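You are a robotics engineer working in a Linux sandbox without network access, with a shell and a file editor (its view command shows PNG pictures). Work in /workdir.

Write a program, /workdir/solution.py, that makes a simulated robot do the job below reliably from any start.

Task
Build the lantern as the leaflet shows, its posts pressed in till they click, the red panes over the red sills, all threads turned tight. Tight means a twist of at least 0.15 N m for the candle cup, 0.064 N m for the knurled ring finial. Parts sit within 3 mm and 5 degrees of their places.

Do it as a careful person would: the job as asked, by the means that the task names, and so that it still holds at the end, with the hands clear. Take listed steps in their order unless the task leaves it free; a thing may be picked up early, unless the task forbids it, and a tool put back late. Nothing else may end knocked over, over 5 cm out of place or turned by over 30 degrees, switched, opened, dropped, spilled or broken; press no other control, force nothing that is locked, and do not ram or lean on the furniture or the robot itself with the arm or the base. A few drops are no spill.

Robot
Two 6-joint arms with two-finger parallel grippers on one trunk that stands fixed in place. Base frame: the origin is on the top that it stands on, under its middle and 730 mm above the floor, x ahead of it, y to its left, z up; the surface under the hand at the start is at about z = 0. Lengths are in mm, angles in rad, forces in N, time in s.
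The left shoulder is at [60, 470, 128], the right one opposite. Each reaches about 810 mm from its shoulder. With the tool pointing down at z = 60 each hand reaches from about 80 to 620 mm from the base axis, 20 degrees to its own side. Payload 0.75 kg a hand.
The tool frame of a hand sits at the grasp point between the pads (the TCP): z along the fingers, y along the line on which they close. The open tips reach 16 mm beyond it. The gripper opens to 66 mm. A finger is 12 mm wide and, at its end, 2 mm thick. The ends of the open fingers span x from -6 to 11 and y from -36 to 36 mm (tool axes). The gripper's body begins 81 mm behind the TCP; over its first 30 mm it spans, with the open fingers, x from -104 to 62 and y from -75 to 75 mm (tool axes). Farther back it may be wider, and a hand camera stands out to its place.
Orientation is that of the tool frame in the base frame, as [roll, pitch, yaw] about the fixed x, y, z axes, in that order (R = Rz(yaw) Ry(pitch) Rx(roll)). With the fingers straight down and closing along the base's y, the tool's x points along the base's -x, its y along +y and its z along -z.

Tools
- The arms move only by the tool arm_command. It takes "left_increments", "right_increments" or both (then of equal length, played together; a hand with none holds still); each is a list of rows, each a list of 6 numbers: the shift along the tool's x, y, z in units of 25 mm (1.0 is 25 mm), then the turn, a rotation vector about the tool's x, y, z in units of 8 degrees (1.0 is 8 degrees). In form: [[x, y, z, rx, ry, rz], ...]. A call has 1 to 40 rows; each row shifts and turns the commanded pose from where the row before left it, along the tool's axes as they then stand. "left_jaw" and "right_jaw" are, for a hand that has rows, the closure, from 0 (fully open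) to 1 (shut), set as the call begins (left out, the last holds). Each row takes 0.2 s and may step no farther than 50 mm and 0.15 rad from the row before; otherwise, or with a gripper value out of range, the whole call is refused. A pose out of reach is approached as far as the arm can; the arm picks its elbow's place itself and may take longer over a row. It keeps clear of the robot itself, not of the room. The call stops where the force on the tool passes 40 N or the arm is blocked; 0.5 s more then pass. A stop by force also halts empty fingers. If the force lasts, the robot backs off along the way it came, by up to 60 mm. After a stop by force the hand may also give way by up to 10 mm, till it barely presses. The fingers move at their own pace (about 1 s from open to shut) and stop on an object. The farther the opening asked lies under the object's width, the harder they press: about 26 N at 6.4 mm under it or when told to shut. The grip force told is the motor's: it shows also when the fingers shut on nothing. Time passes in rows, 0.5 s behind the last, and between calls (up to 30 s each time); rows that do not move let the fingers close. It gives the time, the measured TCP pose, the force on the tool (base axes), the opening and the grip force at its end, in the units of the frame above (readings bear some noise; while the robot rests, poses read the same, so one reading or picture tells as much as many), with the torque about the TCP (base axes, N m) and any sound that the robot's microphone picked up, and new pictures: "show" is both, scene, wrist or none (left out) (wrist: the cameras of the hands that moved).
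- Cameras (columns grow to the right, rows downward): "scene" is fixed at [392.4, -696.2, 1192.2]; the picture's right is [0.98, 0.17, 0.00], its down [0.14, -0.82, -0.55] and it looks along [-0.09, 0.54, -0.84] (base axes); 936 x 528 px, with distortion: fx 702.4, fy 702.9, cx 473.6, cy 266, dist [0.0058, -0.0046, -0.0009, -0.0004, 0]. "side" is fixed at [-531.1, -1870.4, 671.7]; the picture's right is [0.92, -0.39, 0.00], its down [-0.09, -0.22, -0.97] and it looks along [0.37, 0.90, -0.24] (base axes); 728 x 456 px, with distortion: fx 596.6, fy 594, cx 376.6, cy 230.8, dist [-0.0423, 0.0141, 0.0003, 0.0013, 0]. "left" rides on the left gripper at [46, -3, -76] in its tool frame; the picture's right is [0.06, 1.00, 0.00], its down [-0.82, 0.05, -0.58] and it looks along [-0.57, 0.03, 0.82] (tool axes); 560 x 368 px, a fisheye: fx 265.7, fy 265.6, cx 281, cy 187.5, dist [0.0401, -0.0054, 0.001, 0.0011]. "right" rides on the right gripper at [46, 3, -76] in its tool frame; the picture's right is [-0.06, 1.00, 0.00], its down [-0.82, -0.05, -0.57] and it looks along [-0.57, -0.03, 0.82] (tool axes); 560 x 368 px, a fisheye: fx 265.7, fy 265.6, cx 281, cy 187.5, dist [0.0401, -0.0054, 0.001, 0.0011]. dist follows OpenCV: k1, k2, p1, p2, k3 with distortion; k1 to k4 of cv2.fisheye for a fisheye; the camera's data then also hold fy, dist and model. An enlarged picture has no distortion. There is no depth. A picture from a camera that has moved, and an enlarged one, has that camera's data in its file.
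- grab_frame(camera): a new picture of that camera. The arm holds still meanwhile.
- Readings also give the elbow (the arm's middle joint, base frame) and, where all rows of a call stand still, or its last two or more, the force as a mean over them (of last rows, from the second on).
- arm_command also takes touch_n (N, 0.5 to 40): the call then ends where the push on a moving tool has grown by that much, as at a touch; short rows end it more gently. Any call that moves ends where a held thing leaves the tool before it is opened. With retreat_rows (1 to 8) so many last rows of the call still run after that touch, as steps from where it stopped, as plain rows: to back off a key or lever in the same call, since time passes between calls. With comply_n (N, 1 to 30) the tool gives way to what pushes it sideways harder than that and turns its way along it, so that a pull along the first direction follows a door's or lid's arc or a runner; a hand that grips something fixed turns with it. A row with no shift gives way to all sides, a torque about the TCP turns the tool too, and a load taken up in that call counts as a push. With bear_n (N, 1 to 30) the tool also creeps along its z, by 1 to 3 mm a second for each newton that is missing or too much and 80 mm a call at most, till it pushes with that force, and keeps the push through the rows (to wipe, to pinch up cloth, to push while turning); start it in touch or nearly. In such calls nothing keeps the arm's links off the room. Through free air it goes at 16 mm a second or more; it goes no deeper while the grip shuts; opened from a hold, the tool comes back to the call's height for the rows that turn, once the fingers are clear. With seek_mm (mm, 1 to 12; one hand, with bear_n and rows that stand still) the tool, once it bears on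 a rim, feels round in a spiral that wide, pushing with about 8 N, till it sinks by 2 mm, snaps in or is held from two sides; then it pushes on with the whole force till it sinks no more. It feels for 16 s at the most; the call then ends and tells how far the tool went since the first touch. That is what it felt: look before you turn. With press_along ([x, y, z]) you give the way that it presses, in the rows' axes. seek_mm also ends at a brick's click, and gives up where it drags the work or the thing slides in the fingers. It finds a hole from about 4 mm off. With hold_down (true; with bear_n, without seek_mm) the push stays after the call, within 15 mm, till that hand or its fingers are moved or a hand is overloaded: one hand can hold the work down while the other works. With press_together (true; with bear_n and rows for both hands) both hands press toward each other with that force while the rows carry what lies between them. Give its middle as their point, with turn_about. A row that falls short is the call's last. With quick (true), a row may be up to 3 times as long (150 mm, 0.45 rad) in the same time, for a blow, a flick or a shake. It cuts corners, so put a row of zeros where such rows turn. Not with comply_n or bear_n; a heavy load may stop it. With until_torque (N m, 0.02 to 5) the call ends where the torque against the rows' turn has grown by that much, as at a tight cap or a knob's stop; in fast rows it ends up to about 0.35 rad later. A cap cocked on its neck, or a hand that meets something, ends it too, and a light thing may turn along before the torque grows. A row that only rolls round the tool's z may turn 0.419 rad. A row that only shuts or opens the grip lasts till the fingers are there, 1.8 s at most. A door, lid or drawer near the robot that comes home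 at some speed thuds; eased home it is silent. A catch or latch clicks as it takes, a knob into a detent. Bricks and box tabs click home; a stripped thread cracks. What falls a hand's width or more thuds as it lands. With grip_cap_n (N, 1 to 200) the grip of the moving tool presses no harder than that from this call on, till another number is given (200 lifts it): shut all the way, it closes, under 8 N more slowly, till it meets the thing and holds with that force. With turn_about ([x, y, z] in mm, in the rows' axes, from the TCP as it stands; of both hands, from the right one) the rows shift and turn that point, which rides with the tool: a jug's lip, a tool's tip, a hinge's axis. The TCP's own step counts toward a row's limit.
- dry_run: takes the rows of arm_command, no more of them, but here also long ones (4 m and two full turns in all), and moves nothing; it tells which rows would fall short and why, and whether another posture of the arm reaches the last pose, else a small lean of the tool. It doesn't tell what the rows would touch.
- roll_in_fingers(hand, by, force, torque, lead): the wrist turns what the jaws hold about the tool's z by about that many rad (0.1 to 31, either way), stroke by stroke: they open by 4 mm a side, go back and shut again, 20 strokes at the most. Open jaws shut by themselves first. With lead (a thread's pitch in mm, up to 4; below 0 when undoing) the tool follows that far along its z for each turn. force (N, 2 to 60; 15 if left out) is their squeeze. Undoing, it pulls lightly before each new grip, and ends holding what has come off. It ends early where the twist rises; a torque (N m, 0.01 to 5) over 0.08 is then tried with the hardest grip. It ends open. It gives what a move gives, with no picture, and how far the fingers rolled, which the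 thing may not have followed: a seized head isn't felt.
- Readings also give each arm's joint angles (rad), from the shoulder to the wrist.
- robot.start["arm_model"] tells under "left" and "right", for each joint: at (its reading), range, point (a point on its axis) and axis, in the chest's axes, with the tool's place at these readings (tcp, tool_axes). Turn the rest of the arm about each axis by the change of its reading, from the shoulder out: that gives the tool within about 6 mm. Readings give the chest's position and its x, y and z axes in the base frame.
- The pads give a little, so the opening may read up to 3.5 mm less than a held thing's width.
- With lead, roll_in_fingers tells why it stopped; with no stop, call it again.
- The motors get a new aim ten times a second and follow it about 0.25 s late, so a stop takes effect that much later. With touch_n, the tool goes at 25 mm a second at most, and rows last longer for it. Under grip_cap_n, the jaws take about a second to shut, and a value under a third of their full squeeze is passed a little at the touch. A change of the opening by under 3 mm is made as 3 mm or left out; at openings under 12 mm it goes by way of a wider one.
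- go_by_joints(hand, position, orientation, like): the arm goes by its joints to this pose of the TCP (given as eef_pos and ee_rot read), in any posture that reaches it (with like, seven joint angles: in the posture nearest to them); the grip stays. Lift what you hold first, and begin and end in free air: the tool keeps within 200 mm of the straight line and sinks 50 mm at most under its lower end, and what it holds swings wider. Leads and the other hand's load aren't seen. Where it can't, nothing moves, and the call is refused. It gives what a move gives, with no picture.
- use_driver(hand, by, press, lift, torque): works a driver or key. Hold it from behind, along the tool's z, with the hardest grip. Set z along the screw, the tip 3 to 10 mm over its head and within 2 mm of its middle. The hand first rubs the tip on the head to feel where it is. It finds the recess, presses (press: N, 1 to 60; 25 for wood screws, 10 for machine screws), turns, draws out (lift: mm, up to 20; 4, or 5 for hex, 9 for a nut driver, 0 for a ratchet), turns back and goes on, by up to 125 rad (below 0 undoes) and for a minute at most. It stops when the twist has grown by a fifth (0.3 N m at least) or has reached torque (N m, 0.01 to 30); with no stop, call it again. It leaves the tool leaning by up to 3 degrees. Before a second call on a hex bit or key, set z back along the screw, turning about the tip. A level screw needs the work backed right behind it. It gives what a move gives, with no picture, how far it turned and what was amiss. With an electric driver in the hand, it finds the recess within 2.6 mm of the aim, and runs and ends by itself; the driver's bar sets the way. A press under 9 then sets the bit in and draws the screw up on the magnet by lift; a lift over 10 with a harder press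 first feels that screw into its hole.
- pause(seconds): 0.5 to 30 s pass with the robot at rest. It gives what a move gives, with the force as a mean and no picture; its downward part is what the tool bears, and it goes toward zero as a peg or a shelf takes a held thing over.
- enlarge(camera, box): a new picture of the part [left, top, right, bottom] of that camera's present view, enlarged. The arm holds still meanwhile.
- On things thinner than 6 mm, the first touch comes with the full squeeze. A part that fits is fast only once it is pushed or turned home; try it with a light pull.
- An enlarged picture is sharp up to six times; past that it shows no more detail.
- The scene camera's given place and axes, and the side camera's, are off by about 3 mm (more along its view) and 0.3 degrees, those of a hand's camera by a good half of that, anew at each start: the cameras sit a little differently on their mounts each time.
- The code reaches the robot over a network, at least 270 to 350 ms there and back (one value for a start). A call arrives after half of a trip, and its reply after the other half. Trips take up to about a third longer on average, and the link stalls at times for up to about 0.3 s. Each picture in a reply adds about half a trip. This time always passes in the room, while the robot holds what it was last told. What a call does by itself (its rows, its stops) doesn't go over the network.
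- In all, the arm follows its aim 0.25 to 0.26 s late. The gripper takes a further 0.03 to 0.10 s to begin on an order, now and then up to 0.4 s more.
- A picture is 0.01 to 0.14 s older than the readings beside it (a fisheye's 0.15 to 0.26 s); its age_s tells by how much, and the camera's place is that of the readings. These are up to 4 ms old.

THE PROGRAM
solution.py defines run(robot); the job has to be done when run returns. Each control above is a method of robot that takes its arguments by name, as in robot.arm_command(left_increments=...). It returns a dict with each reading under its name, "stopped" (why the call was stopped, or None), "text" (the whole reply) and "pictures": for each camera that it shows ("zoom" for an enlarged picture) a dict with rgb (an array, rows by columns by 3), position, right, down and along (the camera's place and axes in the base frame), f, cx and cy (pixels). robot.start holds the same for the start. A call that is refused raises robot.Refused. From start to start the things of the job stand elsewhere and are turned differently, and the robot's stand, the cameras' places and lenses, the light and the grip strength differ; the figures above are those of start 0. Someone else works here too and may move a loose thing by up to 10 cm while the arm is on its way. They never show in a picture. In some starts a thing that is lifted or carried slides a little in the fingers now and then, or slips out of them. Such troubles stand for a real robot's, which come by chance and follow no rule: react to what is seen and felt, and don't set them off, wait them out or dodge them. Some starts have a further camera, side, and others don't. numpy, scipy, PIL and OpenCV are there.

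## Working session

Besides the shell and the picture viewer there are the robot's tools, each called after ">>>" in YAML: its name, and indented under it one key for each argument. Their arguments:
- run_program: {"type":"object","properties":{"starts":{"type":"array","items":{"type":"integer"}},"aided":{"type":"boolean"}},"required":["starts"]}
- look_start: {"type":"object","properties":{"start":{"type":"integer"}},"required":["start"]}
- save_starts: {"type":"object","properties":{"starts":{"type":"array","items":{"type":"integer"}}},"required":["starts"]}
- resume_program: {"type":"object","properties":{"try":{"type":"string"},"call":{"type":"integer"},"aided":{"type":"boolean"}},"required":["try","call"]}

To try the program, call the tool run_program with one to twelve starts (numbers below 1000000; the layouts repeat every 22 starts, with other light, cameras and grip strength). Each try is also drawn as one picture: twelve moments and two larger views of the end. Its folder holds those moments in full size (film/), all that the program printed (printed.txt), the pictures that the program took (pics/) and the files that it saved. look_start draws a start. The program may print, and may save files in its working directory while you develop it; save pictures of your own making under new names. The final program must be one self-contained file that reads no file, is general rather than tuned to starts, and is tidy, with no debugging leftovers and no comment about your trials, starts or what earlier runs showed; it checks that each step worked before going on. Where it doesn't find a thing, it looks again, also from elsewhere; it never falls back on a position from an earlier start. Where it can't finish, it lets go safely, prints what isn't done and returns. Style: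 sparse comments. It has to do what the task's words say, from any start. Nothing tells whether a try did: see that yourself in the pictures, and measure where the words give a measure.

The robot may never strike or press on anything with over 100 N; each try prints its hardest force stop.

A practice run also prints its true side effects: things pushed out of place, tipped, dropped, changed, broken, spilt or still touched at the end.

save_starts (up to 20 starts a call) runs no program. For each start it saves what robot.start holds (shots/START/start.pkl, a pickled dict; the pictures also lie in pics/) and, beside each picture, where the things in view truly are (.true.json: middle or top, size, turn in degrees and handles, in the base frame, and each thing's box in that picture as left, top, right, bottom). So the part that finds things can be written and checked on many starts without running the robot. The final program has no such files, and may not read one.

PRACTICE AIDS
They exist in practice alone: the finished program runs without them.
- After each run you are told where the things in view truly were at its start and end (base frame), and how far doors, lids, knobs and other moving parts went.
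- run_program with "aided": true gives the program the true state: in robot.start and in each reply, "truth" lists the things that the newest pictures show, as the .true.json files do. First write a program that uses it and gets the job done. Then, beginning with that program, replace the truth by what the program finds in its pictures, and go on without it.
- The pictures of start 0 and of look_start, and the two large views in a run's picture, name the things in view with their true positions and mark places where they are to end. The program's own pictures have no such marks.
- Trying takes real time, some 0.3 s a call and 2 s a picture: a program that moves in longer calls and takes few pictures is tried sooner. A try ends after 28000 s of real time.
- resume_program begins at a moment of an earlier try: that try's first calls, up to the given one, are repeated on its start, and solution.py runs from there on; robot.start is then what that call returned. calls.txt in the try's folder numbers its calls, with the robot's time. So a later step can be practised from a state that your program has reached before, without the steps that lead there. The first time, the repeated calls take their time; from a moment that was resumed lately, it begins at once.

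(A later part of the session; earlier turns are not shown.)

```bash
cd /workdir && ls && wc -l src/*.py && cat src/a_core.py src/b_view.py
```

```text
aims.py
b1.py
b2.py
b3.py
b4.py
b5.py
b6.py
b7.py
b8.py
cal1.py
cal2.py
cal3.py
cal4.py
cal5.py
cal6.py
cal7.py
calls.py
chk.py
cl.py
crop.py
dev.py
devtools.py
dist.py
ed.py
exp1.py
exp10.py
exp11.py
exp12.py
exp13.py
exp14.py
exp2.py
exp3.py
exp4.py
exp5.py
exp6.py
exp7.py
exp8.py
exp9.py
lg.py
lv.sh
m_base.py
m_fin.py
m_fin2.py
m_fin3.py
m_parts.py
m_parts2.py
mem.py
mk.sh
mont.py
o1.txt
o2.txt
old
pics
rec.py
rp.py
runs
runv.py
shots
sim.py
solution.py
src
st.py
start0
sw.py
t1.py
t10.py
t2.py
t3.py
t4.py
t5.py
t6.py
t7.py
t8.py
t9.py
tab.py
tm.py
v
   107 src/a_core.py
    64 src/b_view.py
   276 src/c_fit.py
   144 src/d_parts.py
   266 src/e_arm.py
    57 src/f_kinds.py
   257 src/g_bench.py
   114 src/h_find.py
   332 src/i_hands.py
   462 src/j_job.py
  2079 total
from contextlib import suppress
from functools import lru_cache, partial

import cv2
import numpy as np
from scipy.ndimage import gaussian_filter1d
from scipy.spatial import ConvexHull
from scipy.spatial.transform import Rotation

DEG = np.pi / 180
EX, EY, EZ = np.eye(3)


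class Trouble(Exception):
    """A step did not go as planned."""


# ---------------------------------------------------------------- geometry

def norm(v):
    return np.linalg.norm(v, axis=-1)


def unit(v):
    return np.asarray(v, float) / np.maximum(norm(v), 1e-12)[..., None]


def rot(v):
    v = np.array(v, float)
    return Rotation.from_rotvec(v.reshape(-1, 3)).as_matrix().reshape(v.shape + (3,))


def rotvec(R):
    return Rotation.from_matrix(np.array(R).reshape(-1, 3, 3)).as_rotvec().reshape(R.shape[:-1])


def rx(a):
    return rot(np.multiply.outer(a, EX))


def ry(a):
    return rot(np.multiply.outer(a, EY))


def rz(a):
    return rot(np.multiply.outer(a, EZ))


def pose(R=np.eye(3), p=(0, 0, 0)):
    T = np.zeros(np.broadcast_shapes(np.shape(R)[:-2], np.shape(p)[:-1]) + (4, 4))
    T[..., :3, :3], T[..., :3, 3], T[..., 3, 3] = R, p, 1
    return T


def shift(p):
    return pose(p=p)


def inv(T):
    R = T[..., :3, :3].swapaxes(-1, -2)
    return pose(R, -(R @ T[..., :3, 3:])[..., 0])


def apply(T, P):
    """Points P carried by pose T; many poses give one set of points each."""
    P = np.asarray(P, float)
    return P @ T[..., :3, :3].swapaxes(-1, -2) + (T[..., None, :3, 3] if P.ndim > 1 else T[..., :3, 3])


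def gap(A, B):
    """Shift and turn, in base axes, that take pose A to pose B."""
    turn = rotvec(B[..., :3, :3] @ A[..., :3, :3].swapaxes(-1, -2))
    return np.concatenate([B[..., :3, 3] - A[..., :3, 3], turn], -1)


def moved(T, d):
    return pose(rot(d[..., 3:]) @ T[..., :3, :3], T[..., :3, 3] + d[..., :3])


def wrap(a, period=2 * np.pi):
    return (a + period / 2) % period - period / 2


def heading(v):
    return np.arctan2(v[..., 1], v[..., 0])


def polar(r, a, z=0.0):
    return np.stack(np.broadcast_arrays(r * np.cos(a), r * np.sin(a), z), -1).astype(float)


def around(n):
    return np.arange(n) * 2 * np.pi / n


def grid(*axes):
    return np.stack(np.meshgrid(*axes, indexing='ij'), -1).reshape(-1, len(axes)).astype(float)


def pointing(v):
    """Axes whose z lies along v."""
    return rz(heading(v)) @ ry(np.arccos(unit(v)[2]))


def down(yaw=0.0, lean=0.0):
    """Tool axes with the fingers down; the camera looks toward yaw, and lean tips the fingers that way."""
    return rz(yaw) @ ry(np.pi - lean)


# ---------------------------------------------------------------- pictures

class View:
    """One picture and its camera; T is the camera's pose in the base frame."""

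    def __init__(self, data):
        self.rgb = data['rgb']
        self.size = np.array(self.rgb.shape[1::-1])
        self.f = np.array([data['f'], data.get('fy', data['f'])])
        self.c = np.array([data['cx'], data['cy']])
        self.kind, self.dist = data.get('model'), np.array(data.get('dist', ()), float)
        axes = np.array([data['right'], data['down'], data['along']], float).T
        self.T = pose(rot(rotvec(axes)), data['position'])
        self.blockers = []

    def pixels(self, C):
        z = np.maximum(C[..., 2:], 1e-3)
        xy = C[..., :2] / z
        if self.kind == 'fisheye':
            r = np.maximum(np.linalg.norm(C[..., :2], axis=-1, keepdims=True), 1e-9)
            t = np.minimum(np.arctan2(r, C[..., 2:]), 1.7)
            xy = C[..., :2] / r * t * np.polyval(np.r_[self.dist[::-1], 1], t * t)
        elif self.kind:
            k1, k2, p1, p2, k3 = self.dist
            x, y = np.moveaxis(np.clip(xy, -1.3, 1.3), -1, 0)
            r2 = x * x + y * y
            g = r2 * (k1 + r2 * (k2 + r2 * k3))
            xy = xy + np.stack([x * g + 2 * p1 * x * y + p2 * (r2 + 2 * x * x),
                                y * g + 2 * p2 * x * y + p1 * (r2 + 2 * y * y)], -1)
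        return xy * self.f + self.c

    def project(self, P):
        return self.pixels(apply(inv(self.T), P))

    def rays(self, uv):
        uv = np.asarray(uv, float)
        flat = uv.reshape(-1, 1, 2)
        K = np.array([[self.f[0], 0, self.c[0]], [0, self.f[1], self.c[1]], [0, 0, 1]])
        if self.kind == 'fisheye':
            xy = cv2.fisheye.undistortPoints(flat, K, self.dist)
        else:
            xy = cv2.undistortPoints(flat, K, self.dist if self.kind else None)
        d = np.c_[xy.reshape(-1, 2), np.ones(len(flat))] @ self.T[:3, :3].T
        return unit(d).reshape(uv.shape[:-1] + (3,))

    def on_plane(self, uv, z):
        d = self.rays(uv)
        return self.T[:3, 3] + d * ((z - self.T[2, 3]) / d[..., 2:])

    def inside(self, uv, margin=0):
        return ((uv >= margin) & (uv <= self.size - 1 - margin)).all(-1)

    def scale(self, p):
        """Pixels to the millimetre at point p."""
        C = apply(inv(self.T), p)
        return self.f[0] / max(np.linalg.norm(C) if self.kind == 'fisheye' else C[2], 1)

    def box(self, points, margin=4):
        uv = self.project(points)
        lo = np.clip(uv.min(0) - margin, 0, self.size - 24)
        hi = np.clip(uv.max(0) + margin, lo + 24, self.size)
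        return [int(v) for v in np.r_[lo, hi]]
```

```bash
cd /workdir && cat src/c_fit.py src/d_parts.py
```

```text
# ---------------------------------------------------------------- edge models

def polygon(r, n, z=0.0, turn=0.0, at=(0, 0, 0)):
    return polar(r, turn + around(n), z) + at


def rectangle(x, y, z=0.0):
    return np.array([[x, y, z], [-x, y, z], [-x, -y, z], [x, -y, z]], float)


class Shape:
    """Edges that show in pictures, round walls that show as outlines, and convex solids that hide things."""

    def __init__(self, pass_mark=1.0):
        self.lines, self.walls, self.tubes, self.solids, self.pass_mark = [], [], [], [], pass_mark

    def line(self, a, b, weight=1.0):
        self.lines.append(np.r_[a, b, weight])

    def loop(self, points, weight=1.0):
        for a, b in zip(points, np.roll(points, -1, 0)):
            self.line(a, b, weight)

    def circle(self, r, z, weight=1.0, at=(0, 0, 0)):
        self.loop(polygon(r * 1.002, 40, z, at=at), weight)

    def solid(self, points):
        self.solids.append(ConvexHull(points))

    def prism(self, low, high, top=1.0, sides=1.0, foot=0.0):
        self.solid(np.vstack([low, high]))
        for points, weight in ((high, top), (low, foot)):
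            if weight:
                self.loop(points, weight)
        for a, b in zip(low, high) if sides else ():
            self.line(a, b, sides)

    def wall(self, profile, weight=1.0, solid=True, at=(0, 0, 0)):
        """A smooth round wall through the points (r, z), about an axis along z."""
        r, z = np.array(profile, float).T
        slope = np.gradient(r, z)
        for i in range(len(r) - 1 if weight else 0):
            self.walls.append([r[i], z[i], slope[i], r[i + 1], z[i + 1], slope[i + 1], weight, at[0], at[1]])
        if solid:
            self.solid(np.vstack([polygon(a, 14, b, at=at) for a, b in profile]))

    def tube(self, points, r, weight=1.0):
        self.tubes += [np.r_[a, b, weight, r] for a, b in zip(points[:-1], points[1:])]

    def done(self, spacing=8):
        self.lines, self.walls = np.reshape(self.lines, (-1, 7)), np.reshape(self.walls, (-1, 9))
        self.tubes = np.reshape(self.tubes, (-1, 8))
        planes = [h.equations[np.unique(h.equations.round(3) + 0.0, axis=0, return_index=True)[1]] for h in self.solids]
        self.planes = np.vstack(planes).astype(np.float32)
        self.starts = np.cumsum([0] + [len(p) for p in planes[:-1]])
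        self.corners = np.vstack([h.points[h.vertices] for h in self.solids])
        self.low, self.high = self.corners.min(0), self.corners.max(0)
        self.middle = (self.low + self.high) / 2
        P = np.vstack([np.linspace(a, np.linspace(b, c, int(2 * norm(c - b) / spacing) + 2),
                                   int(2 * max(norm(b - a), norm(c - a)) / spacing) + 2).reshape(-1, 3)
                       for h in self.solids for a, b, c in h.points[h.simplices]])
        P = P[np.argsort(-norm(P - self.middle))]
        self.points = P[np.unique(np.round(P / spacing), axis=0, return_index=True)[1]]
        return self

    def distance(self, P, cap):
        """How far each point lies outside, as far as that is less than cap."""
        d = np.maximum(self.low - P, P - self.high).max(1)
        near = d < cap
        heights = P[near].astype(np.float32) @ self.planes[:, :3].T + self.planes[:, 3]
        d[near] = np.maximum(np.maximum.reduceat(heights, self.starts, 1).min(1), d[near])
        return d

    def segments(self, eye):
        r0, z0, s0, r1, z1, s1, weight, x, y = self.walls.T
        ex, ey, at = eye[0] - x, eye[1] - y, np.c_[x, y, 0 * x]
        c0, c1 = ((r + s * (eye[2] - z)) / np.maximum(np.hypot(ex, ey), 1e-6) for r, z, s in ((r0, z0, s0), (r1, z1, s1)))
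        weight = weight * (np.maximum(np.abs(c0), np.abs(c1)) < 0.98)
        A, B = self.tubes[:, :3], self.tubes[:, 3:6]
        aside = unit(np.cross(B - A, eye - (A + B) / 2)) * self.tubes[:, 7:]
        out = [self.lines]
        for side in (-1, 1):
            a0, a1 = (np.arctan2(ey, ex) + side * np.arccos(np.clip(c, -1, 1)) for c in (c0, c1))
            out.append(np.c_[polar(r0, a0, z0) + at, polar(r1, a1, z1) + at, weight])
            out.append(np.c_[A + side * aside, B + side * aside, self.tubes[:, 6]])
        return np.vstack(out)

    def hides(self, eye, P, margin=-0.25):
        ray = np.where(np.abs(P - eye) < 1e-9, 1e-9, P - eye)
        a, b = (self.low - 3 - eye) / ray, (self.high + 3 - eye) / ray
        hidden = np.maximum(np.minimum(a, b).max(1), 0) < np.minimum(np.maximum(a, b).min(1), 1)
        if hidden.any():
            near, far = (X.astype(np.float32) @ self.planes[:, :3].T + (self.planes[:, 3] - np.float32(margin))
                         for X in (P[hidden], eye))
            t = near / np.where(near == far, np.float32(1e-6), near - far)
            enter = np.maximum.reduceat(np.where(near > 0, np.where(far > 0, 2, t), 0), self.starts, 1)
            hidden[hidden] = (enter < np.minimum.reduceat(np.where(far > 0, t, 1), self.starts, 1)).any(1)
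        return hidden


def outline(view, shape, T, others=(), step=5.0, bare=False):
    """Visible edge points of a shape at pose T: points, directions (both in base axes) and weights."""
    eye = view.T[:3, 3]
    S = shape.segments(apply(inv(T), eye))
    S = S[S[:, 6] > 0]
    A, B = apply(T, S[:, :3]), apply(T, S[:, 3:6])
    a, b = view.project(A), view.project(B)
    ends = np.r_[0, np.cumsum(np.minimum(np.linalg.norm(b - a, axis=1), 1500))]
    at = np.arange(0.5 * step, ends[-1], step)
    index = np.searchsorted(ends, at) - 1
    t = (at - ends[index]) / np.maximum(np.diff(ends)[index], 1e-9)
    D = (B - A)[index]
    P, weight = A[index] + D * t[:, None], S[index, 6]
    keep = apply(inv(view.T), P)[:, 2] > 10
    blockers = [(shape, T, -0.25)] + [(s, U, -0.25) for s, U in others if s is not shape or U is not T]
    if not bare:
        keep &= view.inside(view.project(P), 4)
        blockers += [(s, view.T @ U, margin) for s, U, margin in view.blockers]
    for s, U, margin in blockers:
        if keep.any():
            R, p = U[:3, :3], U[:3, 3]
            keep[keep] = ~s.hides((eye - p) @ R, (P[keep] - p) @ R, margin)
    return P[keep], unit(D[keep]), weight[keep]


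@lru_cache(3)
def smooth(view):
    return cv2.GaussianBlur(view.rgb.astype(np.float32), (0, 0), 0.7)


@lru_cache(8)
def edge_maps(view, spread):
    """How clearly, in per cent, an edge of each of 8 directions passes within some pixels of each pixel."""
    image = cv2.GaussianBlur(np.log(smooth(view) + 40), (0, 0), 0.7)
    gx, gy = (cv2.Sobel(image, cv2.CV_32F, i, 1 - i, scale=1 / 8) for i in (1, 0))
    xx, yy, xy = (cv2.GaussianBlur(np.einsum('ijk,ijk->ij', a, b), (0, 0), 0.8) for a, b in ((gx, gx), (gy, gy), (gx, gy)))
    size, angle = np.sqrt(np.hypot(xx - yy, 2 * xy)), np.arctan2(2 * xy, xx - yy)
    clear = 100 * size ** 2 / (size ** 2 + (0.03 + 2 * np.median(size)) ** 2)
    disc = cv2.getStructuringElement(cv2.MORPH_ELLIPSE, (2 * int(spread * 0.6) + 1,) * 2)
    maps = np.empty((8,) + size.shape, np.int8)
    for k in range(8):
        aligned = clear * np.maximum(np.cos(angle - k * np.pi / 4), 0) ** 2
        maps[k] = np.rint(cv2.GaussianBlur(cv2.dilate(aligned, disc), (0, 0), 0.5 * spread))
    return maps - np.rint(0.7 * maps.mean(0)).astype(np.int8)


def normals(view, P, D):
    uv = view.project(P)
    along = unit(view.project(P + 0.2 * D) - uv)
    return uv, along, along[..., ::-1] * [-1, 1]


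def match(view, P, D, weight, motions, spread):
    """Scores many rigid motions of a set of edge points."""
    maps = edge_maps(view, spread)
    normal = normals(view, P, D)[2]
    bins = np.round(np.arctan2(normal[:, 1], normal[:, 0]) * 8 / np.pi).astype(int) % 8
    M = (inv(view.T) @ motions).astype(np.float32)
    uv = view.pixels(np.einsum('hij,nj->hni', M[:, :3, :3], P.astype(np.float32), optimize=True) + M[:, None, :3, 3])
    u, v = np.moveaxis(np.clip(np.rint(uv), 0, view.size - 1).astype(int), -1, 0)
    return (maps[bins, v, u] * view.inside(uv, 2)) @ weight / 100


def edge_candidates(view, uv, along, normal, reach):
    """Offsets and clearness of the strongest edges across each model edge."""
    d = np.arange(-reach - 2, reach + 3)
    across = uv[:, None] + normal[:, None] * d[:, None]
    profile = sum(cv2.remap(smooth(view), (across + s * along[:, None]).astype(np.float32), None,
                            cv2.INTER_CUBIC, borderMode=cv2.BORDER_REPLICATE) for s in range(-2, 3)) / 5
    g = np.linalg.norm(profile[:, 2:] - profile[:, :-2], axis=2) * 0.7 / (profile.mean((1, 2))[:, None] + 40)
    a, b, c = g[:, :-2], g[:, 1:-1], g[:, 2:]
    offset = d[2:-2] + np.clip(0.5 * (a - c) / np.minimum(a - 2 * b + c, -1e-9), -0.5, 0.5)
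    floor = 0.02 + 2 * np.percentile(g, 30)
    clear = b * b / (b * b + floor ** 2) * (b >= a) * (b > c) * (0.4 + 0.6 * b / (b.max(1, keepdims=True) + 1e-9))
    best = np.argsort(-clear, 1)[:, :2 + reach // 3]
    return np.take_along_axis(offset, best, 1), np.take_along_axis(clear, best, 1)


def motion(frame, x):
    """Rigid motions from shifts and turns along a frame's axes."""
    return frame @ pose(rot(x[..., 3:]), x[..., :3]) @ inv(frame)


def covariance(sigma):
    return np.diag(np.square(sigma)) if np.ndim(sigma) == 1 else sigma


def carry(cov, A, B):
    """The covariance of a motion, given along the axes of frame A, along those of frame B."""
    T = inv(B) @ A
    R = T[:3, :3]
    J = np.block([[R, np.cross(T[:3, 3], R.T).T], [0 * R, R]])
    return J @ covariance(cov) @ J.T


class Fit:
    """Moves a rigid group of things, [(shape, pose)], till its edges lie on those of a picture.

    sigma says how far it may be off along and about the axes of frame: six spreads, or their covariance.
    score is the share of its edges that were met, proof the same for the direction in which fewest were."""

    def __init__(self, view, things, frame, sigma, others=(), search=True, effort=3):
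        self.view, self.things, self.frame, self.others = view, things, frame, list(others)
        self.prior, self.random = np.linalg.inv(covariance(sigma)), np.random.default_rng(0)
        self.x, self.info = np.zeros(6), np.zeros((6, 6))
        self.score = self.proof = self.count = 0
        if search:
            self.search()
        for reach, width, rounds in ((14, 2.4, effort), (7, 1.4, effort // 2), (3, 0.8, 0))[not effort:]:
            self.refine(reach, width, rounds)
        self.M = motion(frame, self.x)
        self.T = self.M @ things[0][1]
        self.cov = np.linalg.inv(self.info + self.prior)
        self.sound = self.count > 15 and self.score + max(self.proof, 0.3) > things[0][0].pass_mark

    def samples(self, step, most):
        """Edge points, their directions and weights, and the pixels across each edge for each unit of motion."""
        view, R = self.view, self.frame[:3, :3]
        things = [(s, motion(self.frame, self.x) @ T) for s, T in self.things]
        P, D, w = map(np.concatenate, zip(*[outline(view, s, T, things + self.others, step) for s, T in things]))
        pick = self.random.permutation(len(P))[:most]
        P, D, w = P[pick], D[pick], w[pick]
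        uv, _, normal = normals(view, P, D)
        g = np.stack([((view.project(P + 0.1 * e) - uv) * normal).sum(1) / 0.1 for e in np.eye(3)], 1)
        return P, D, w, np.c_[g @ R, np.cross(P - self.frame[:3, 3] - R @ self.x[:3], g) @ R]

    def scatter(self, X, cov, count):
        steps = self.random.normal(size=(count, 6)) @ np.linalg.cholesky(cov).T
        return np.vstack([X, X[self.random.integers(len(X), size=count)] + steps])

    def search(self):
        """Tries many motions at random, from coarse to fine."""
        P, D, w, J = self.samples(6, 260)
        if len(P) < 3:
            return
        H, X, cov = J.T @ J / len(J), self.x[None], 1.7 * np.linalg.inv(self.prior)
        spread = np.sqrt(np.trace(H @ cov))
        for tolerance in [t for t in (16, 10, 6, 4) if t < 0.6 * spread] + [2.5, 2.5]:
            X = self.scatter(X, cov, 1500)
            score = match(self.view, P, D, w, motion(self.frame, X), tolerance) / w.sum()
            X = X[np.argsort(0.004 * (X @ self.prior * X).sum(1) - score)[:25]]
            cov = np.linalg.inv(H / (0.3 * tolerance) ** 2 + 4 * self.prior)
        self.x = X[0]

    def refine(self, reach, width, rounds):
        """Draws the edges to the nearest in the picture; close parallel ones mislead, hence rounds of many starts."""
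        P, D, w, J = self.samples(5, 400 if rounds else 3000)
        if len(P) < 3:
            return
        uv, along, normal = normals(self.view, P, D)
        offset, clear = (np.float32(v).T[:, None] for v in edge_candidates(self.view, uv, along, normal, reach))
        squares, w, J = (J[:, :, None] * J[:, None]).reshape(len(J), -1), np.float32(w), np.float32(J)

        def nearness(X, s):
            misses = offset - np.float32(X - self.x) @ J.T
            return clear * np.exp(np.maximum(np.float32(-0.5 / s ** 2) * misses ** 2, -30))

        X = np.array([self.x, 0 * self.x] if rounds else [self.x])
        for turn in range(max(rounds, 1)):
            cov = np.linalg.inv(squares.mean(0).reshape(6, 6) * ((4 + 2 * turn) / reach) ** 2 + self.prior)
            X = self.scatter(X, cov, 60 * bool(rounds))
            for s in np.geomspace(width, 0.5 * width, 6):
                near = nearness(X, s)
                found = near.sum(0) + 1e-12
                k = w * found / (found + 0.12) / (12 * s * s)
                info = (k @ squares).reshape(-1, 6, 6)
                pull = (k * (near * offset).sum(0) / found) @ J - self.prior @ self.x
                X = self.x + np.linalg.solve(info + self.prior, pull[..., None])[..., 0]
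            met = np.minimum(1.5 * nearness(X, 1.0).max(0), 1)
            order = np.unique(np.round((X @ self.prior * X).sum(1) - met @ w / 3, 1), return_index=True)[1]
            X, met, self.info = X[order[:6]], met[order[0]], info[order[0]]
        self.x, self.score, self.count = X[0], met @ w / w.sum(), len(w)
        sectors = w[:, None] * np.cos(heading(normal)[:, None] - around(6) / 2) ** 8
        self.proof = (met @ sectors / (sectors.sum(0) + 2)).min()


# ---------------------------------------------------------------- the kit's parts (mm)

BOARD_TOP = 10.0
POST_CIRCLE, SOCKET_FLOOR, SOCKET_TOP, SILL_TOP, STUD_TOP = 68.0, 8.0, 21.0, 24.0, 16.4
SILL_CIRCLE = POST_CIRCLE * np.cos(30 * DEG)
POST_FOOT, POST_LENGTH, POST_SHOULDER = 10.0, 125.0, 116.0
PANE_HALF, PANE_HEIGHT = 29.0, 100.0
DOME_PLATE, DOME_NECK, DOME_STUD = 7.0, 85.0, 93.0
CUP_FOOT, RING_SEAT, DOME_SEAT = 8.8, 126.4, 128.2
POST_HOLES = [(x, y) for y in (165, 225, 285) for x in (-50, -115)]
PANE_SLOTS = [(x, y) for y in (-200, -290) for x in (60, -15, -90)]
POST_RACK, PANE_RACK = (-82.5, 225, 57.5, 85, 12), (-15, -245, 95, 85, 20)


def board_shape():
    s = Shape(0.95)
    s.prism(rectangle(165, 410, -BOARD_TOP), rectangle(165, 410), 0.5, 0, 0.2)
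    s.loop(rectangle(161, 406))
    for x, y, dx, dy, h in (POST_RACK, PANE_RACK):
        s.prism(rectangle(dx, dy) + [x, y, 0], rectangle(dx, dy, h) + [x, y, 0], 1, 0.5, 0.3)
    return s.done(500)


def base_shape():
    s = Shape()
    s.prism(polygon(89.5, 6), polygon(89.5, 6, 4), 1, 0, 0.4)
    s.prism(polygon(83.2, 6, 4), polygon(83.2, 6, SOCKET_FLOOR), 0.4, 0, 0)
    for k in range(6):
        at = polar(POST_CIRCLE, k * 60 * DEG)
        corners = [polygon(r, 6, z, 30 * DEG, at) for r in (13.36, 8.24) for z in (SOCKET_FLOOR, SOCKET_TOP)]
        s.loop(corners[1])
        s.loop(corners[3], 1.5)
        for j in range(6):
            s.solid(np.vstack([c[[j - 1, j]] for c in corners]))
            s.line(corners[0][j], corners[1][j], 0.4)
        T = pose(rz((k * 60 + 30) * DEG)) @ shift(EX * SILL_CIRCLE)
        s.prism(apply(T, rectangle(4.85, 22.4, SOCKET_FLOOR)), apply(T, rectangle(4.85, 22.4, SILL_TOP)), 1, 0, 0)
    s.wall([(3, SOCKET_FLOOR), (3, STUD_TOP - 1)])
    s.circle(2, STUD_TOP)
    return s.done(500)


def post_shape():
    s = Shape()
    s.prism(polygon(7.9, 6, 0, 30 * DEG), polygon(7.9, 6, 12, 30 * DEG), 0, 0.5, 0.5)
    s.wall([(10.5, 12), (10.5, 13.5)], 0)
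    s.circle(10.5, 13.5, 1.5)
    s.wall([(4.6, 13.5), (4.6, 110)], 0)
    s.wall([(3, POST_SHOULDER), (3, 121)])
    s.wall([(3, 121), (0.8, POST_LENGTH)])
    for k in range(6):
        T = pose(rz((k * 60 + 30) * DEG))

        def pair(x, y, z):
            return [apply(T @ pose(rz(-side * 30 * DEG)), [x, side * y, z]) for side in (-1, 1)]
        low, high, top = pair(9.18, 1.56, 13.5), pair(9.18, 1.56, 109.6), pair(9.2, 2.95, POST_SHOULDER)
        ridge, tip = apply(T, [[9.67, 0, 13.5], [9.67, 0, POST_SHOULDER]]), apply(T, [5.9, 0, POST_SHOULDER])
        s.solid(np.vstack([low, high, top, ridge, tip, pair(4.6, 1.56, 13.5), pair(4.6, 1.56, 109.6)]))
        s.line(*ridge, 0.5)
        for a, b, c in zip(low, high, top):
            s.line(a, b)
            s.line(b, c)
        s.loop([ridge[1], top[0], tip, top[1]], 1.5)
    return s.done()


def pane_shape():
    s = Shape(0.87)
    s.prism(rectangle(1, PANE_HALF), rectangle(1, PANE_HALF, PANE_HEIGHT), 1, 1, 1)
    return s.done()


def ring_shape():
    s = Shape()
    for k in range(6):
        at = polar(POST_CIRCLE, k * 60 * DEG)
        s.wall([(9.8, 0), (9.8, 9)], 0.5, at=at)
        s.circle(3.75, 9, 2, at)
        T = pose(rz((k * 60 + 30) * DEG))
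        s.solid(apply(T, [[x, y * x * 0.577, z] for x in (53.25, 64.6) for y in (-1, 1) for z in (0, 9)]))
        for z, weight in ((9, 1), (0, 0.4)):
            arc = polar(9.8, (k * 60 + np.linspace(-85, 85, 14)) * DEG, z) + at
            for a, b in zip(arc[:-1], arc[1:]):
                s.line(a, b, weight)
            for x in (53.25, 64.6):
                s.line(apply(T, [x, -25, z]), apply(T, [x, 25, z]), weight)
    return s.done()


def dome_shape():
    s = Shape()
    s.prism(polygon(74, 6, DOME_PLATE), polygon(74, 6, 9.6), 1, 0, 0.7)
    s.wall([(47, 9.6), (49.6, 20), (51, 29), (47.7, 38), (41.3, 48), (27.2, 58), (14.3, 65.5)], 0.6)
    s.wall([(11.9, 68), (11.9, DOME_NECK)])
    s.wall([(3, DOME_NECK), (3, DOME_STUD - 1)])
    for r, z, weight in ((47.3, 9.6, 0.4), (38.85, 50.4, 0.6), (14.3, 65.5, 0.6), (11.9, 68, 0.6),
                         (11.9, DOME_NECK, 1.5), (2, DOME_STUD, 1.5)):
        s.circle(r, z, weight)
    return s.done()


def cup_shape():
    s = Shape()
    for r, z, weight in ((22.5, 30, 1.5), (20.1, 30, 1.5), (21.55, 12, 0.7), (11, 0, 0.4)):
        s.circle(r, z, weight)
    s.wall([(21.55, 12), (21.55, 28)], 0.7, solid=False)
    s.wall([(11, 0), (11, 12)], 0.5)
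    s.wall([(21.55, 12), (21.55, 14)], 0)
    corners = [polygon(r, 12, z) for r in (21.7, 20.7) for z in (12, 30)]
    for j in range(12):
        s.solid(np.vstack([c[[j - 1, j]] for c in corners]))
    return s.done()


def candle_shape(body=1.0):
    s = Shape()
    s.wall([(18, 2), (18, 44.5)], body)
    s.wall([(16, 0), (18, 2)], 0)
    s.wall([(18, 44.5), (16.5, 45.7)], 0)
    for r, z, weight in ((17.8, 45, 1), (18, 2, 0.5), (16, 0, 0.7)):
        s.circle(r, z, weight * body)
    s.tube([EZ * 46.5, EZ * 52], 0.7, 1 - body)
    return s.done()


def finial_shape(loop_weight=1.0):
    s = Shape(0.9)
    s.wall([(12, 0), (12, 12.85)])
    s.wall([(12, 12.85), (4, 16)], 0)
    for r, z in ((12, 0), (12, 12.85), (4, 0)):
        s.circle(r, z)
    a = np.linspace(-60, 240, 25) * DEG
    loop = np.c_[11.75 * np.cos(a), 0 * a, 27.6 + 11.75 * np.sin(a)]
    s.tube(loop, 2.4, loop_weight)
    for ends in zip(loop[:-3:3], loop[3::3]):
        s.solid(np.vstack([p + 1.6 * np.r_[np.eye(3), -np.eye(3)] for p in ends]))
    return s.done()


BOARD, BASE, POST, PANE, RING = board_shape(), base_shape(), post_shape(), pane_shape(), ring_shape()
DOME, CUP, CANDLE, FINIAL = dome_shape(), cup_shape(), candle_shape(), finial_shape()
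WICK, KNURL = candle_shape(0), finial_shape(0)
```

```bash
cd /workdir && cat src/e_arm.py src/f_kinds.py
```

```text
# ---------------------------------------------------------------- the arms

JAW, FINGER_TIP, PAD = 66.0, 16.0, np.array([2.5, 0, 11.0])
JOINT_LOW = np.array([-2.6, -0.9, 0.5, -2.3, 0.25, -2.9])
JOINT_HIGH = np.array([2.6, 1.33, 2.65, 2.3, 2.1, 2.9])
JOINT_PLAY = np.array([[0, 3], [-1, 13], [-3, 10], [0, 3], [0, 5], [0, 5]]) * 1e-3  # middle and half width
JOINT_JITTER = np.array([1.2, 2.5, 2.5, 2, 2.5, 3]) * 1e-3
JOINT_GIVE = 1 / np.array([100, 265, 260, 40, 120, 20]) * 1e-3  # rad per N mm
SUBSETS = grid(*[(0, 1)] * 6)


def finger_shape(side):
    s = Shape()
    cuts = [[(x, side * (0.075 * (FINGER_TIP - z) + y), z) for x in xs for y in (0, thick)] for z, xs, thick in (
        (FINGER_TIP, (-3.5, 8.5), 2), (-30, (-17, 18), 17), (-40, (-20, 21), 20), (-45, (-22, 26), 20),
        (-53, (-24, 27.5), 20), (-62, (-22, 22), 20), (-82, (-18, 20), 20))]
    s.solid(np.vstack(cuts[:3]))
    s.solid(np.vstack(cuts[2:]))
    return s.done()


def blocks_shape(spacing, *blocks):
    s = Shape()
    for block in blocks:
        s.solid(grid(*block) if len(block) == 3 else block)
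    return s.done(spacing)


FINGERS = finger_shape(1), finger_shape(-1)
PALM = blocks_shape(18, ((-27, 27), (-78, 78), (-110, -79)), ((27, 63), (-12, 12), (-96, -66)),
                    ((-105, -27), (-32, 32), (-136, -81)), ((-36, 30), (-36, 36), (-232, -110)))
FOREARM = blocks_shape(40, ((-30, 30), (-42, 42), (-25, 300)))
UPPER_ARM = blocks_shape(45, np.vstack([rectangle(28, 38, 60), grid((-84, 30), (-40, 40), (265, 330))]))
ARM_SHAPES = [UPPER_ARM, FOREARM, PALM, *FINGERS]


class Chain:
    """Kinematics of one arm: waist, shoulder, elbow and a wrist of three joints."""

    def __init__(self, model, chest):
        self.shoulder, elbow, wrist = apply(chest, np.array(model['point'])[[1, 3, 5]])
        self.upper, self.fore = norm(elbow - self.shoulder), norm(wrist - elbow)
        self.hand = norm(apply(chest, model['tcp']) - wrist)

    def frames(self, q):
        waist = rz(q[..., 0])
        upper = pose(waist @ ry(q[..., 1]), self.shoulder)
        fore = upper @ pose(ry(q[..., 2]), EZ * self.upper)
        wrist = pose(rz(q[..., 3]) @ ry(q[..., 4]) @ rz(q[..., 5]), EZ * self.fore)
        return upper, fore, fore @ wrist @ shift(EZ * self.hand)

    def fk(self, q):
        return self.frames(q)[2]

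    def ik(self, T):
        d = T[..., :3, 3] - self.hand * T[..., :3, 2] - self.shoulder
        a, b, c = self.upper, self.fore, norm(d)
        bend = np.arccos(np.clip((c * c - a * a - b * b) / (2 * a * b), -1, 1))
        lift = np.arccos(d[..., 2] / c) - np.arctan2(b * np.sin(bend), a + b * np.cos(bend))
        W = (rz(heading(d)) @ ry(lift + bend)).swapaxes(-1, -2) @ T[..., :3, :3]
        return np.stack([heading(d), lift, bend, heading(W[..., 2]), np.arccos(np.clip(W[..., 2, 2], -1, 1)),
                         np.arctan2(W[..., 2, 1], -W[..., 2, 0])], -1)


def within_limits(q, slack=0.0):
    return ((q > JOINT_LOW - slack) & (q < JOINT_HIGH + slack)).all(-1)


class Arm:
    """One arm. It learns where it truly is from its camera, and how far its joints trail their aims."""

    ERRORS = np.array([0.03, 0.015, 0.015, 0.05, 0.02, 0.06, 7, 7, 1.5, 2, 2, 2, 0.004, 0.004, 0.004])

    def __init__(self, robot, name, heard):
        self.robot, self.name, start = robot, name, robot.start
        self.chain = Chain(start['arm_model'][name], pose(np.array(start['chest axes']).T, start['chest position']))
        self.foot, self.heard = shift(self.chain.shoulder * [1, 1, 0]), heard
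        self.read(start)
        self.aim, self.play, self.play_doubt = self.q.copy(), JOINT_PLAY.copy(), np.eye(2) * np.full((6, 1, 1), 0.003 ** 2)
        self.lens = View(start['pictures'][name])
        self.mount = inv(self.chain.fk(self.q)) @ self.lens.T
        self.held, self.hold, self.first_hold, self.hold_doubt, self.least_opening = None, None, None, None, 0.0
        self.forget()

    def forget(self):
        self.errors, self.doubt, self.sightings, self.bias = np.zeros(15), np.diag(self.ERRORS ** 2), [], np.eye(4)

    def read(self, reply):
        self.reply = reply
        self.heard.update((reply.get('heard') or '').replace(',', ' ').split())
        T = pose(Rotation.from_euler('xyz', reply[self.name + '_ee_rot']).as_matrix(), reply[self.name + '_eef_pos'])
        self.q, self.opening = self.chain.ik(T), reply[self.name + '_grip_width']

    def frames(self, q=None):
        q = self.q if q is None else q
        return [self.bias @ shift(self.errors[6:9]) @ T for T in self.chain.frames(q + self.errors[:6])]

    def tool(self, q=None):
        return self.frames(q)[2]

    def solve(self, T):
        return self.chain.ik(inv(self.bias @ shift(self.errors[6:9])) @ T) - self.errors[:6]

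    def jacobian(self, point=PAD):
        return gap(self.tool() @ shift(point), self.tool(self.q + 1e-5 * np.eye(6)) @ shift(point)).T / 1e-5

    def parts(self, q=None, opening=None):
        upper, fore, tool = self.frames(q)
        half = EY * (self.opening if opening is None else opening) / 2
        return list(zip(ARM_SHAPES, (upper, fore, tool, tool @ shift(half), tool @ shift(-half))))

    def bulk(self, q=None):
        return self.parts(q) + ([(self.held.shape, self.tool(q) @ self.hold)] if self.held else [])

    def camera_on_tool(self):
        return pose(rot(self.errors[12:]), self.errors[9:12]) @ self.mount

    def camera_tool(self, q, errors):
        """The tool's pose as it would follow from its camera's, for a set of errors."""
        T = shift(errors[..., 6:9]) @ self.chain.fk(q + errors[..., :6])
        return T @ pose(rot(errors[..., 12:]), errors[..., 9:12])

    def slopes(self, q):
        T = self.camera_tool(q, self.errors)
        nudged = self.camera_tool(q[..., None, :], self.errors + 1e-5 * np.eye(15))
        return T, gap(T[..., None, :, :], nudged).swapaxes(-1, -2) / 1e-5

    def spread(self):
        """How far the camera may be from where it is thought to be."""
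        J = self.slopes(self.q)[1]
        return np.sqrt(np.diag(J @ self.doubt @ J.T) + np.repeat([1.2, 0.005], 3) ** 2)

    def learn(self, camera, info):
        """Takes in a measured pose of the camera."""
        cov = np.linalg.inv(info + np.diag(np.repeat([50, 0.3], 3) ** -2.0)) + np.diag(np.repeat([0.5, 0.002], 3) ** 2)
        alike = [s for s in self.sightings if np.abs(s[0] - self.q).max() < 0.08]
        self.sightings = [s for s in self.sightings if all(s is not a for a in alike[1:])]
        self.sightings.append((self.q, camera @ inv(self.mount), np.linalg.inv(cov)))
        q, seen, W = (np.array(v) for v in zip(*self.sightings))
        for _ in range(4):
            T, J = self.slopes(q)
            e = gap(T, seen)
            trust = 1 / (1 + np.einsum('ni,nij,nj->n', e, W, e) / 30)
            JW = J.swapaxes(1, 2) @ W * trust[:, None, None]
            self.doubt = np.linalg.inv((JW @ J).sum(0) + np.diag(self.ERRORS ** -2))
            self.errors = self.errors + self.doubt @ ((JW @ e[..., None]).sum(0)[:, 0] - self.errors / self.ERRORS ** 2)
        self.bias = camera @ inv(self.camera_tool(self.q, self.errors) @ self.mount)

    def steps(self, path, pace):
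        """A path of joint angles, from here on, cut into even steps of about pace millimetres."""
        path = np.vstack([self.q, path])
        fine = np.vstack([path[:1]] + [np.linspace(a, b, 9)[1:] for a, b in zip(path[:-1], path[1:])])
        T = self.chain.fk(fine)
        d = gap(T[:-1], T[1:])
        size = np.max([norm(d[:, :3]), 300 * norm(d[:, 3:]), 200 * np.abs(np.diff(fine, axis=0)).max(1)], 0)
        along = np.r_[0, np.cumsum(size + 1e-9)]
        at = np.linspace(0, along[-1], int(along[-1] / pace) + 2)
        return np.stack([np.interp(at, along, v) for v in fine.T], 1)

    def send(self, aims, jaw=None, **options):
        """Gives the arm a row of aims."""
        aims = [*aims, aims[-1], aims[-1]]
        if jaw is not None:
            options[self.name + '_jaw'] = float(np.clip(1 - jaw / JAW, 0, 1))
        while aims:
            turn = self.chain.fk(np.array([self.aim, aims[0]]))
            d = gap(*turn)
            count = int(max(norm(d[:3]) / 45, norm(d[3:]) / 0.14)) + 1
            aims[:1] = np.linspace(self.aim, aims[0], count + 1)[1:]
            T = self.chain.fk(np.array([self.aim] + aims[:40]))
            D = inv(T[:-1]) @ T[1:]
            rows = np.c_[D[:, :3, 3] / 25, rotvec(D[:, :3, :3]) / (8 * DEG)]
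            fits = (norm(rows[:, :3]) < 1.9) & (norm(rows[:, 3:]) * 8 * DEG < 0.145)
            count = len(rows) if fits.all() else int(np.argmin(fits))
            self.read(self.robot.arm_command(**{self.name + '_increments': rows[:count].tolist()}, **options))
            self.aim, aims = aims[count - 1], aims[count:]
            if self.reply['stopped']:
                self.aim = self.q.copy()
                raise Trouble('the %s arm was %s' % (self.name, self.reply['stopped']))
            if 'out of reach' in self.reply['text']:
                wish, self.aim = self.aim, np.clip(self.aim, *(self.q + self.lead(self.q, way) for way in (-1, 1)))
                if np.abs(wish - self.aim).max() > 0.08:
                    raise Trouble('the %s arm fell short' % self.name)
            if self.held and self.opening < self.least_opening:
                raise Trouble('the %s slipped' % self.held.name)

    def lead(self, q, way):
        """How far each aim has to lie ahead of its joint to move it one way (1) or the other (-1)."""
        reach = norm((self.chain.fk(q)[..., :3, 3] - self.chain.shoulder)[..., :2])
        weight = np.multiply.outer(np.maximum(reach - 280, 0), [0, 4e-5, 0, 0, 0, 0])
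        return self.play[:, 0] - weight + way * (self.play[:, 1] + weight)

    def learn_play(self, before, way):
        gone = self.q - before
        miss = self.aim - self.q - self.lead(self.q, way)
        stuck = way * gone < 0.001
        miss = np.clip(miss + 0.002 * way * stuck, -0.03, 0.03)
        drift = np.minimum(0.0004 + 0.02 * np.abs(gone).max(), 0.005)
        P = self.play_doubt + np.diag([drift, 0.25 * drift]) ** 2
        h = np.c_[np.ones(6), way] * ((np.abs(way) == 1) & (~stuck | (way * miss > 0)))[:, None]
        Ph = np.einsum('jab,jb->ja', P, h)
        gain = Ph / ((Ph * h).sum(1) + JOINT_JITTER ** 2)[:, None]
        self.play = np.maximum(self.play + gain * miss[:, None], [-1, 0.001])
        self.play_doubt = P - gain[:, :, None] * Ph[:, None, :]

    def follow(self, path, pace=26, push=None, free=True, **options):
        """Moves along a path of joint angles, each aim led by its joint's play; push is a force to end with."""
        Q, before, ways = self.steps(path, pace), self.q, [np.zeros(6)]
        for step in np.diff(Q, axis=0):
            ways.append(np.clip(ways[-1] + step / 0.002, -1, 1))
        aims = Q + self.lead(Q, np.array(ways[1:2] + ways[1:]))
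        if push is not None:
            load = JOINT_GIVE * (push @ self.jacobian()[:3])
            load += self.lead(Q[-1], np.clip(load / 0.004, -1, 1))
            aims = np.vstack([aims, np.linspace(aims[-1], Q[-1] + load, int(norm(push) / 3) + 2)[1:]])
        self.send(aims, **options)
        if free and push is None:
            self.learn_play(before, ways[-1])

    def nudge(self, change, learn=True):
        """Turns some joints a little, while the aims of the others rest within their play."""
        before, way = self.q, np.sign(change)
        taut = before + self.lead(before, 0.6 * way)
        self.send(np.linspace(taut, before + change + self.lead(before, way), int(np.abs(change).max() / 0.008) + 3))
        if learn:
            self.learn_play(before, np.where(np.abs(self.q - before) > 0.005, np.sign(self.q - before), way))

    def settle(self, T, point=PAD, above=0.0, within=(0.7, 1.8, 0.7 * DEG), tries=7):
        """Creeps up on pose T, by as few joints as will do; within: across, in height, in angle at a point of the tool.

        With above, it stays that much higher, at a place from which the shoulder alone lowers it through T."""
        for attempt in range(tries):
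            J, W = self.jacobian(point), np.diag(1 / np.repeat(within, (2, 1, 3)))
            e = gap(self.tool() @ shift(point), T @ shift(point))
            if above:
                W[:2, 2] = -J[:2, 1] / J[2, 1] / within[0]
                e = e + J[:, 1] / J[2, 1] * above
            A, e = W @ J * SUBSETS[:, None], W @ e
            changes = np.linalg.pinv(A) @ e * SUBSETS
            left = norm(np.einsum('sij,sj->si', A, changes) - e) ** 2 + 0.5 * ((A * JOINT_JITTER) ** 2).sum((1, 2))
            change = changes[left.argmin()]
            if np.abs(e).max() < 1 or not change.any():
                return
            self.nudge(change / max(np.abs(change).max() / 0.1, 1))

    def dip(self, depth):
        """Lowers the tool by the shoulder alone, so that it keeps its place across."""
        self.nudge(np.eye(6)[1] * depth / -self.jacobian(self.hold[:3, 3])[2, 1], learn=False)

    def line(self, T):
        """Joint angles along the straight way to pose T."""
        here = self.tool()
        d = gap(here, T)
        count = int(max(norm(d[:3]) / 10, norm(d[3:]) / 0.05)) + 1
        Q = self.solve(moved(here, np.linspace(0, 1, count + 1)[1:, None] * d))
        if not within_limits(Q, 0.12).all() or np.abs(np.diff(np.vstack([self.q, Q]), axis=0)).max() > 0.6:
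            raise Trouble('the %s arm cannot reach there' % self.name)
        return Q

    def slide(self, T, pace=12, **options):
        self.follow(self.line(T), pace, **options)

    def grip(self, opening, force=200):
        self.send([self.aim], jaw=opening, grip_cap_n=force)


# ---------------------------------------------------------------- how each kind of part is gripped

UNFIT = 100.0


class Kind:
    """A kind of part: the ways, (tilt, spin about its own axis), in which it may be laid down, and others in which it may lie.

    grips: (width, yaws, contacts, cost), where cost(lean, contact) rates a grip for placing; spin: how far it may roll."""

    def __init__(self, shape, turns, safe, likely, *grips, spin=0.0):
        def ways(tilts, step):
            return [rz(yaw * DEG) @ rx(tilt * DEG) @ rz(roll * DEG) for tilt, roll in tilts
                    for yaw in range(0, 360 if tilt % 180 else 360 // turns, step)]

        self.spin = covariance(spin * np.eye(6)[5])
        self.shape, self.turns, self.grips = shape, pose(rz(around(turns))), []
        self.lies, self.rests = ways(safe, 45), ways(safe + likely, 15)
        for width, yaws, contacts, cost in grips:
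            for yaw, lean in grid(yaws, range(-170, 181, 10)):
                for contact in contacts:
                    G = pose(down(yaw * DEG, lean * DEG), contact) @ shift(-PAD)
                    P, half = apply(inv(G), shape.points), EY * (width / 2 + 1)
                    if PALM.distance(P, 9).min() > 6 and min(FINGERS[0].distance(P - half, 9).min(),
                                                             FINGERS[1].distance(P + half, 9).min()) > 0:
                        self.grips.append((G, width, cost(lean, contact)))


def prefer(value, best, low, high, rate):
    return rate * abs(value - best) if low <= value <= high else UNFIT


def on_axis(*heights):
    return [(0, 0, z) for z in heights]


POSTS = Kind(POST, 6, [(0, 0), (90, 0)], [(80, 0), (100, 0)],
             (18.4, [30], on_axis(102, 80, 56, 32),
              lambda lean, at: prefer(lean, 20, 0, 60, 0.1) + prefer(at[2], 102, 50, 110, 0.05)))
PANES = Kind(PANE, 2, [(90, 90)], [(0, 0), (78, 90)],
             (2, [90], [(0, y, z) for y in (-12, 0, 12) for z in (91, 50, 15)],
              lambda lean, at: prefer(lean, 10, -60, 60, 0.03) + prefer(at[2], 91, 80, 100, 0) + abs(at[1]) / 12),
             (58, [0], on_axis(90, 50, 15),
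              lambda lean, at: 9 + prefer(lean, 20, -60, 70, 0.03) + prefer(at[2], 90, 80, 100, 0)))
CUPS = Kind(CUP, 24, [(0, 0), (48, 0)], [(180, 0)],
            (44.4, [0], on_axis(22), lambda lean, at: prefer(lean, 10, -40, 50, 0.05)))
CANDLES = Kind(CANDLE, 24, [(0, 0), (90, 0)], [(180, 0)],
               (36, [0], on_axis(32, 12), lambda lean, at: prefer(lean, 20, -60, 70, 0.04) + prefer(at[2], 32, 30, 40, 0)))
RINGS = Kind(RING, 6, [(0, 0)], [],
             (11.35, [0], [(0, side * SILL_CIRCLE, 6.5) for side in (1, -1)], lambda lean, at: prefer(lean, 10, -40, 50, 0.05)))
DOMES = Kind(DOME, 6, [(0, 0)], [(8, 0)],
             (23.8, [0, 20, 40], on_axis(77), lambda lean, at: prefer(lean, 25, -30, 80, 0.04)))
FINIALS = Kind(FINIAL, 2, [(0, 0), (104, 0), (97, 35), (97, -35)], [(88, 90)],
               (24.2, range(0, 180, 15), on_axis(8), lambda lean, at: prefer(lean, 45, -30, 95, 0.03)),
               (28.4, [90], [(0, y, 28) for y in (-2, 2)], lambda lean, at: UNFIT), spin=0.3)
```

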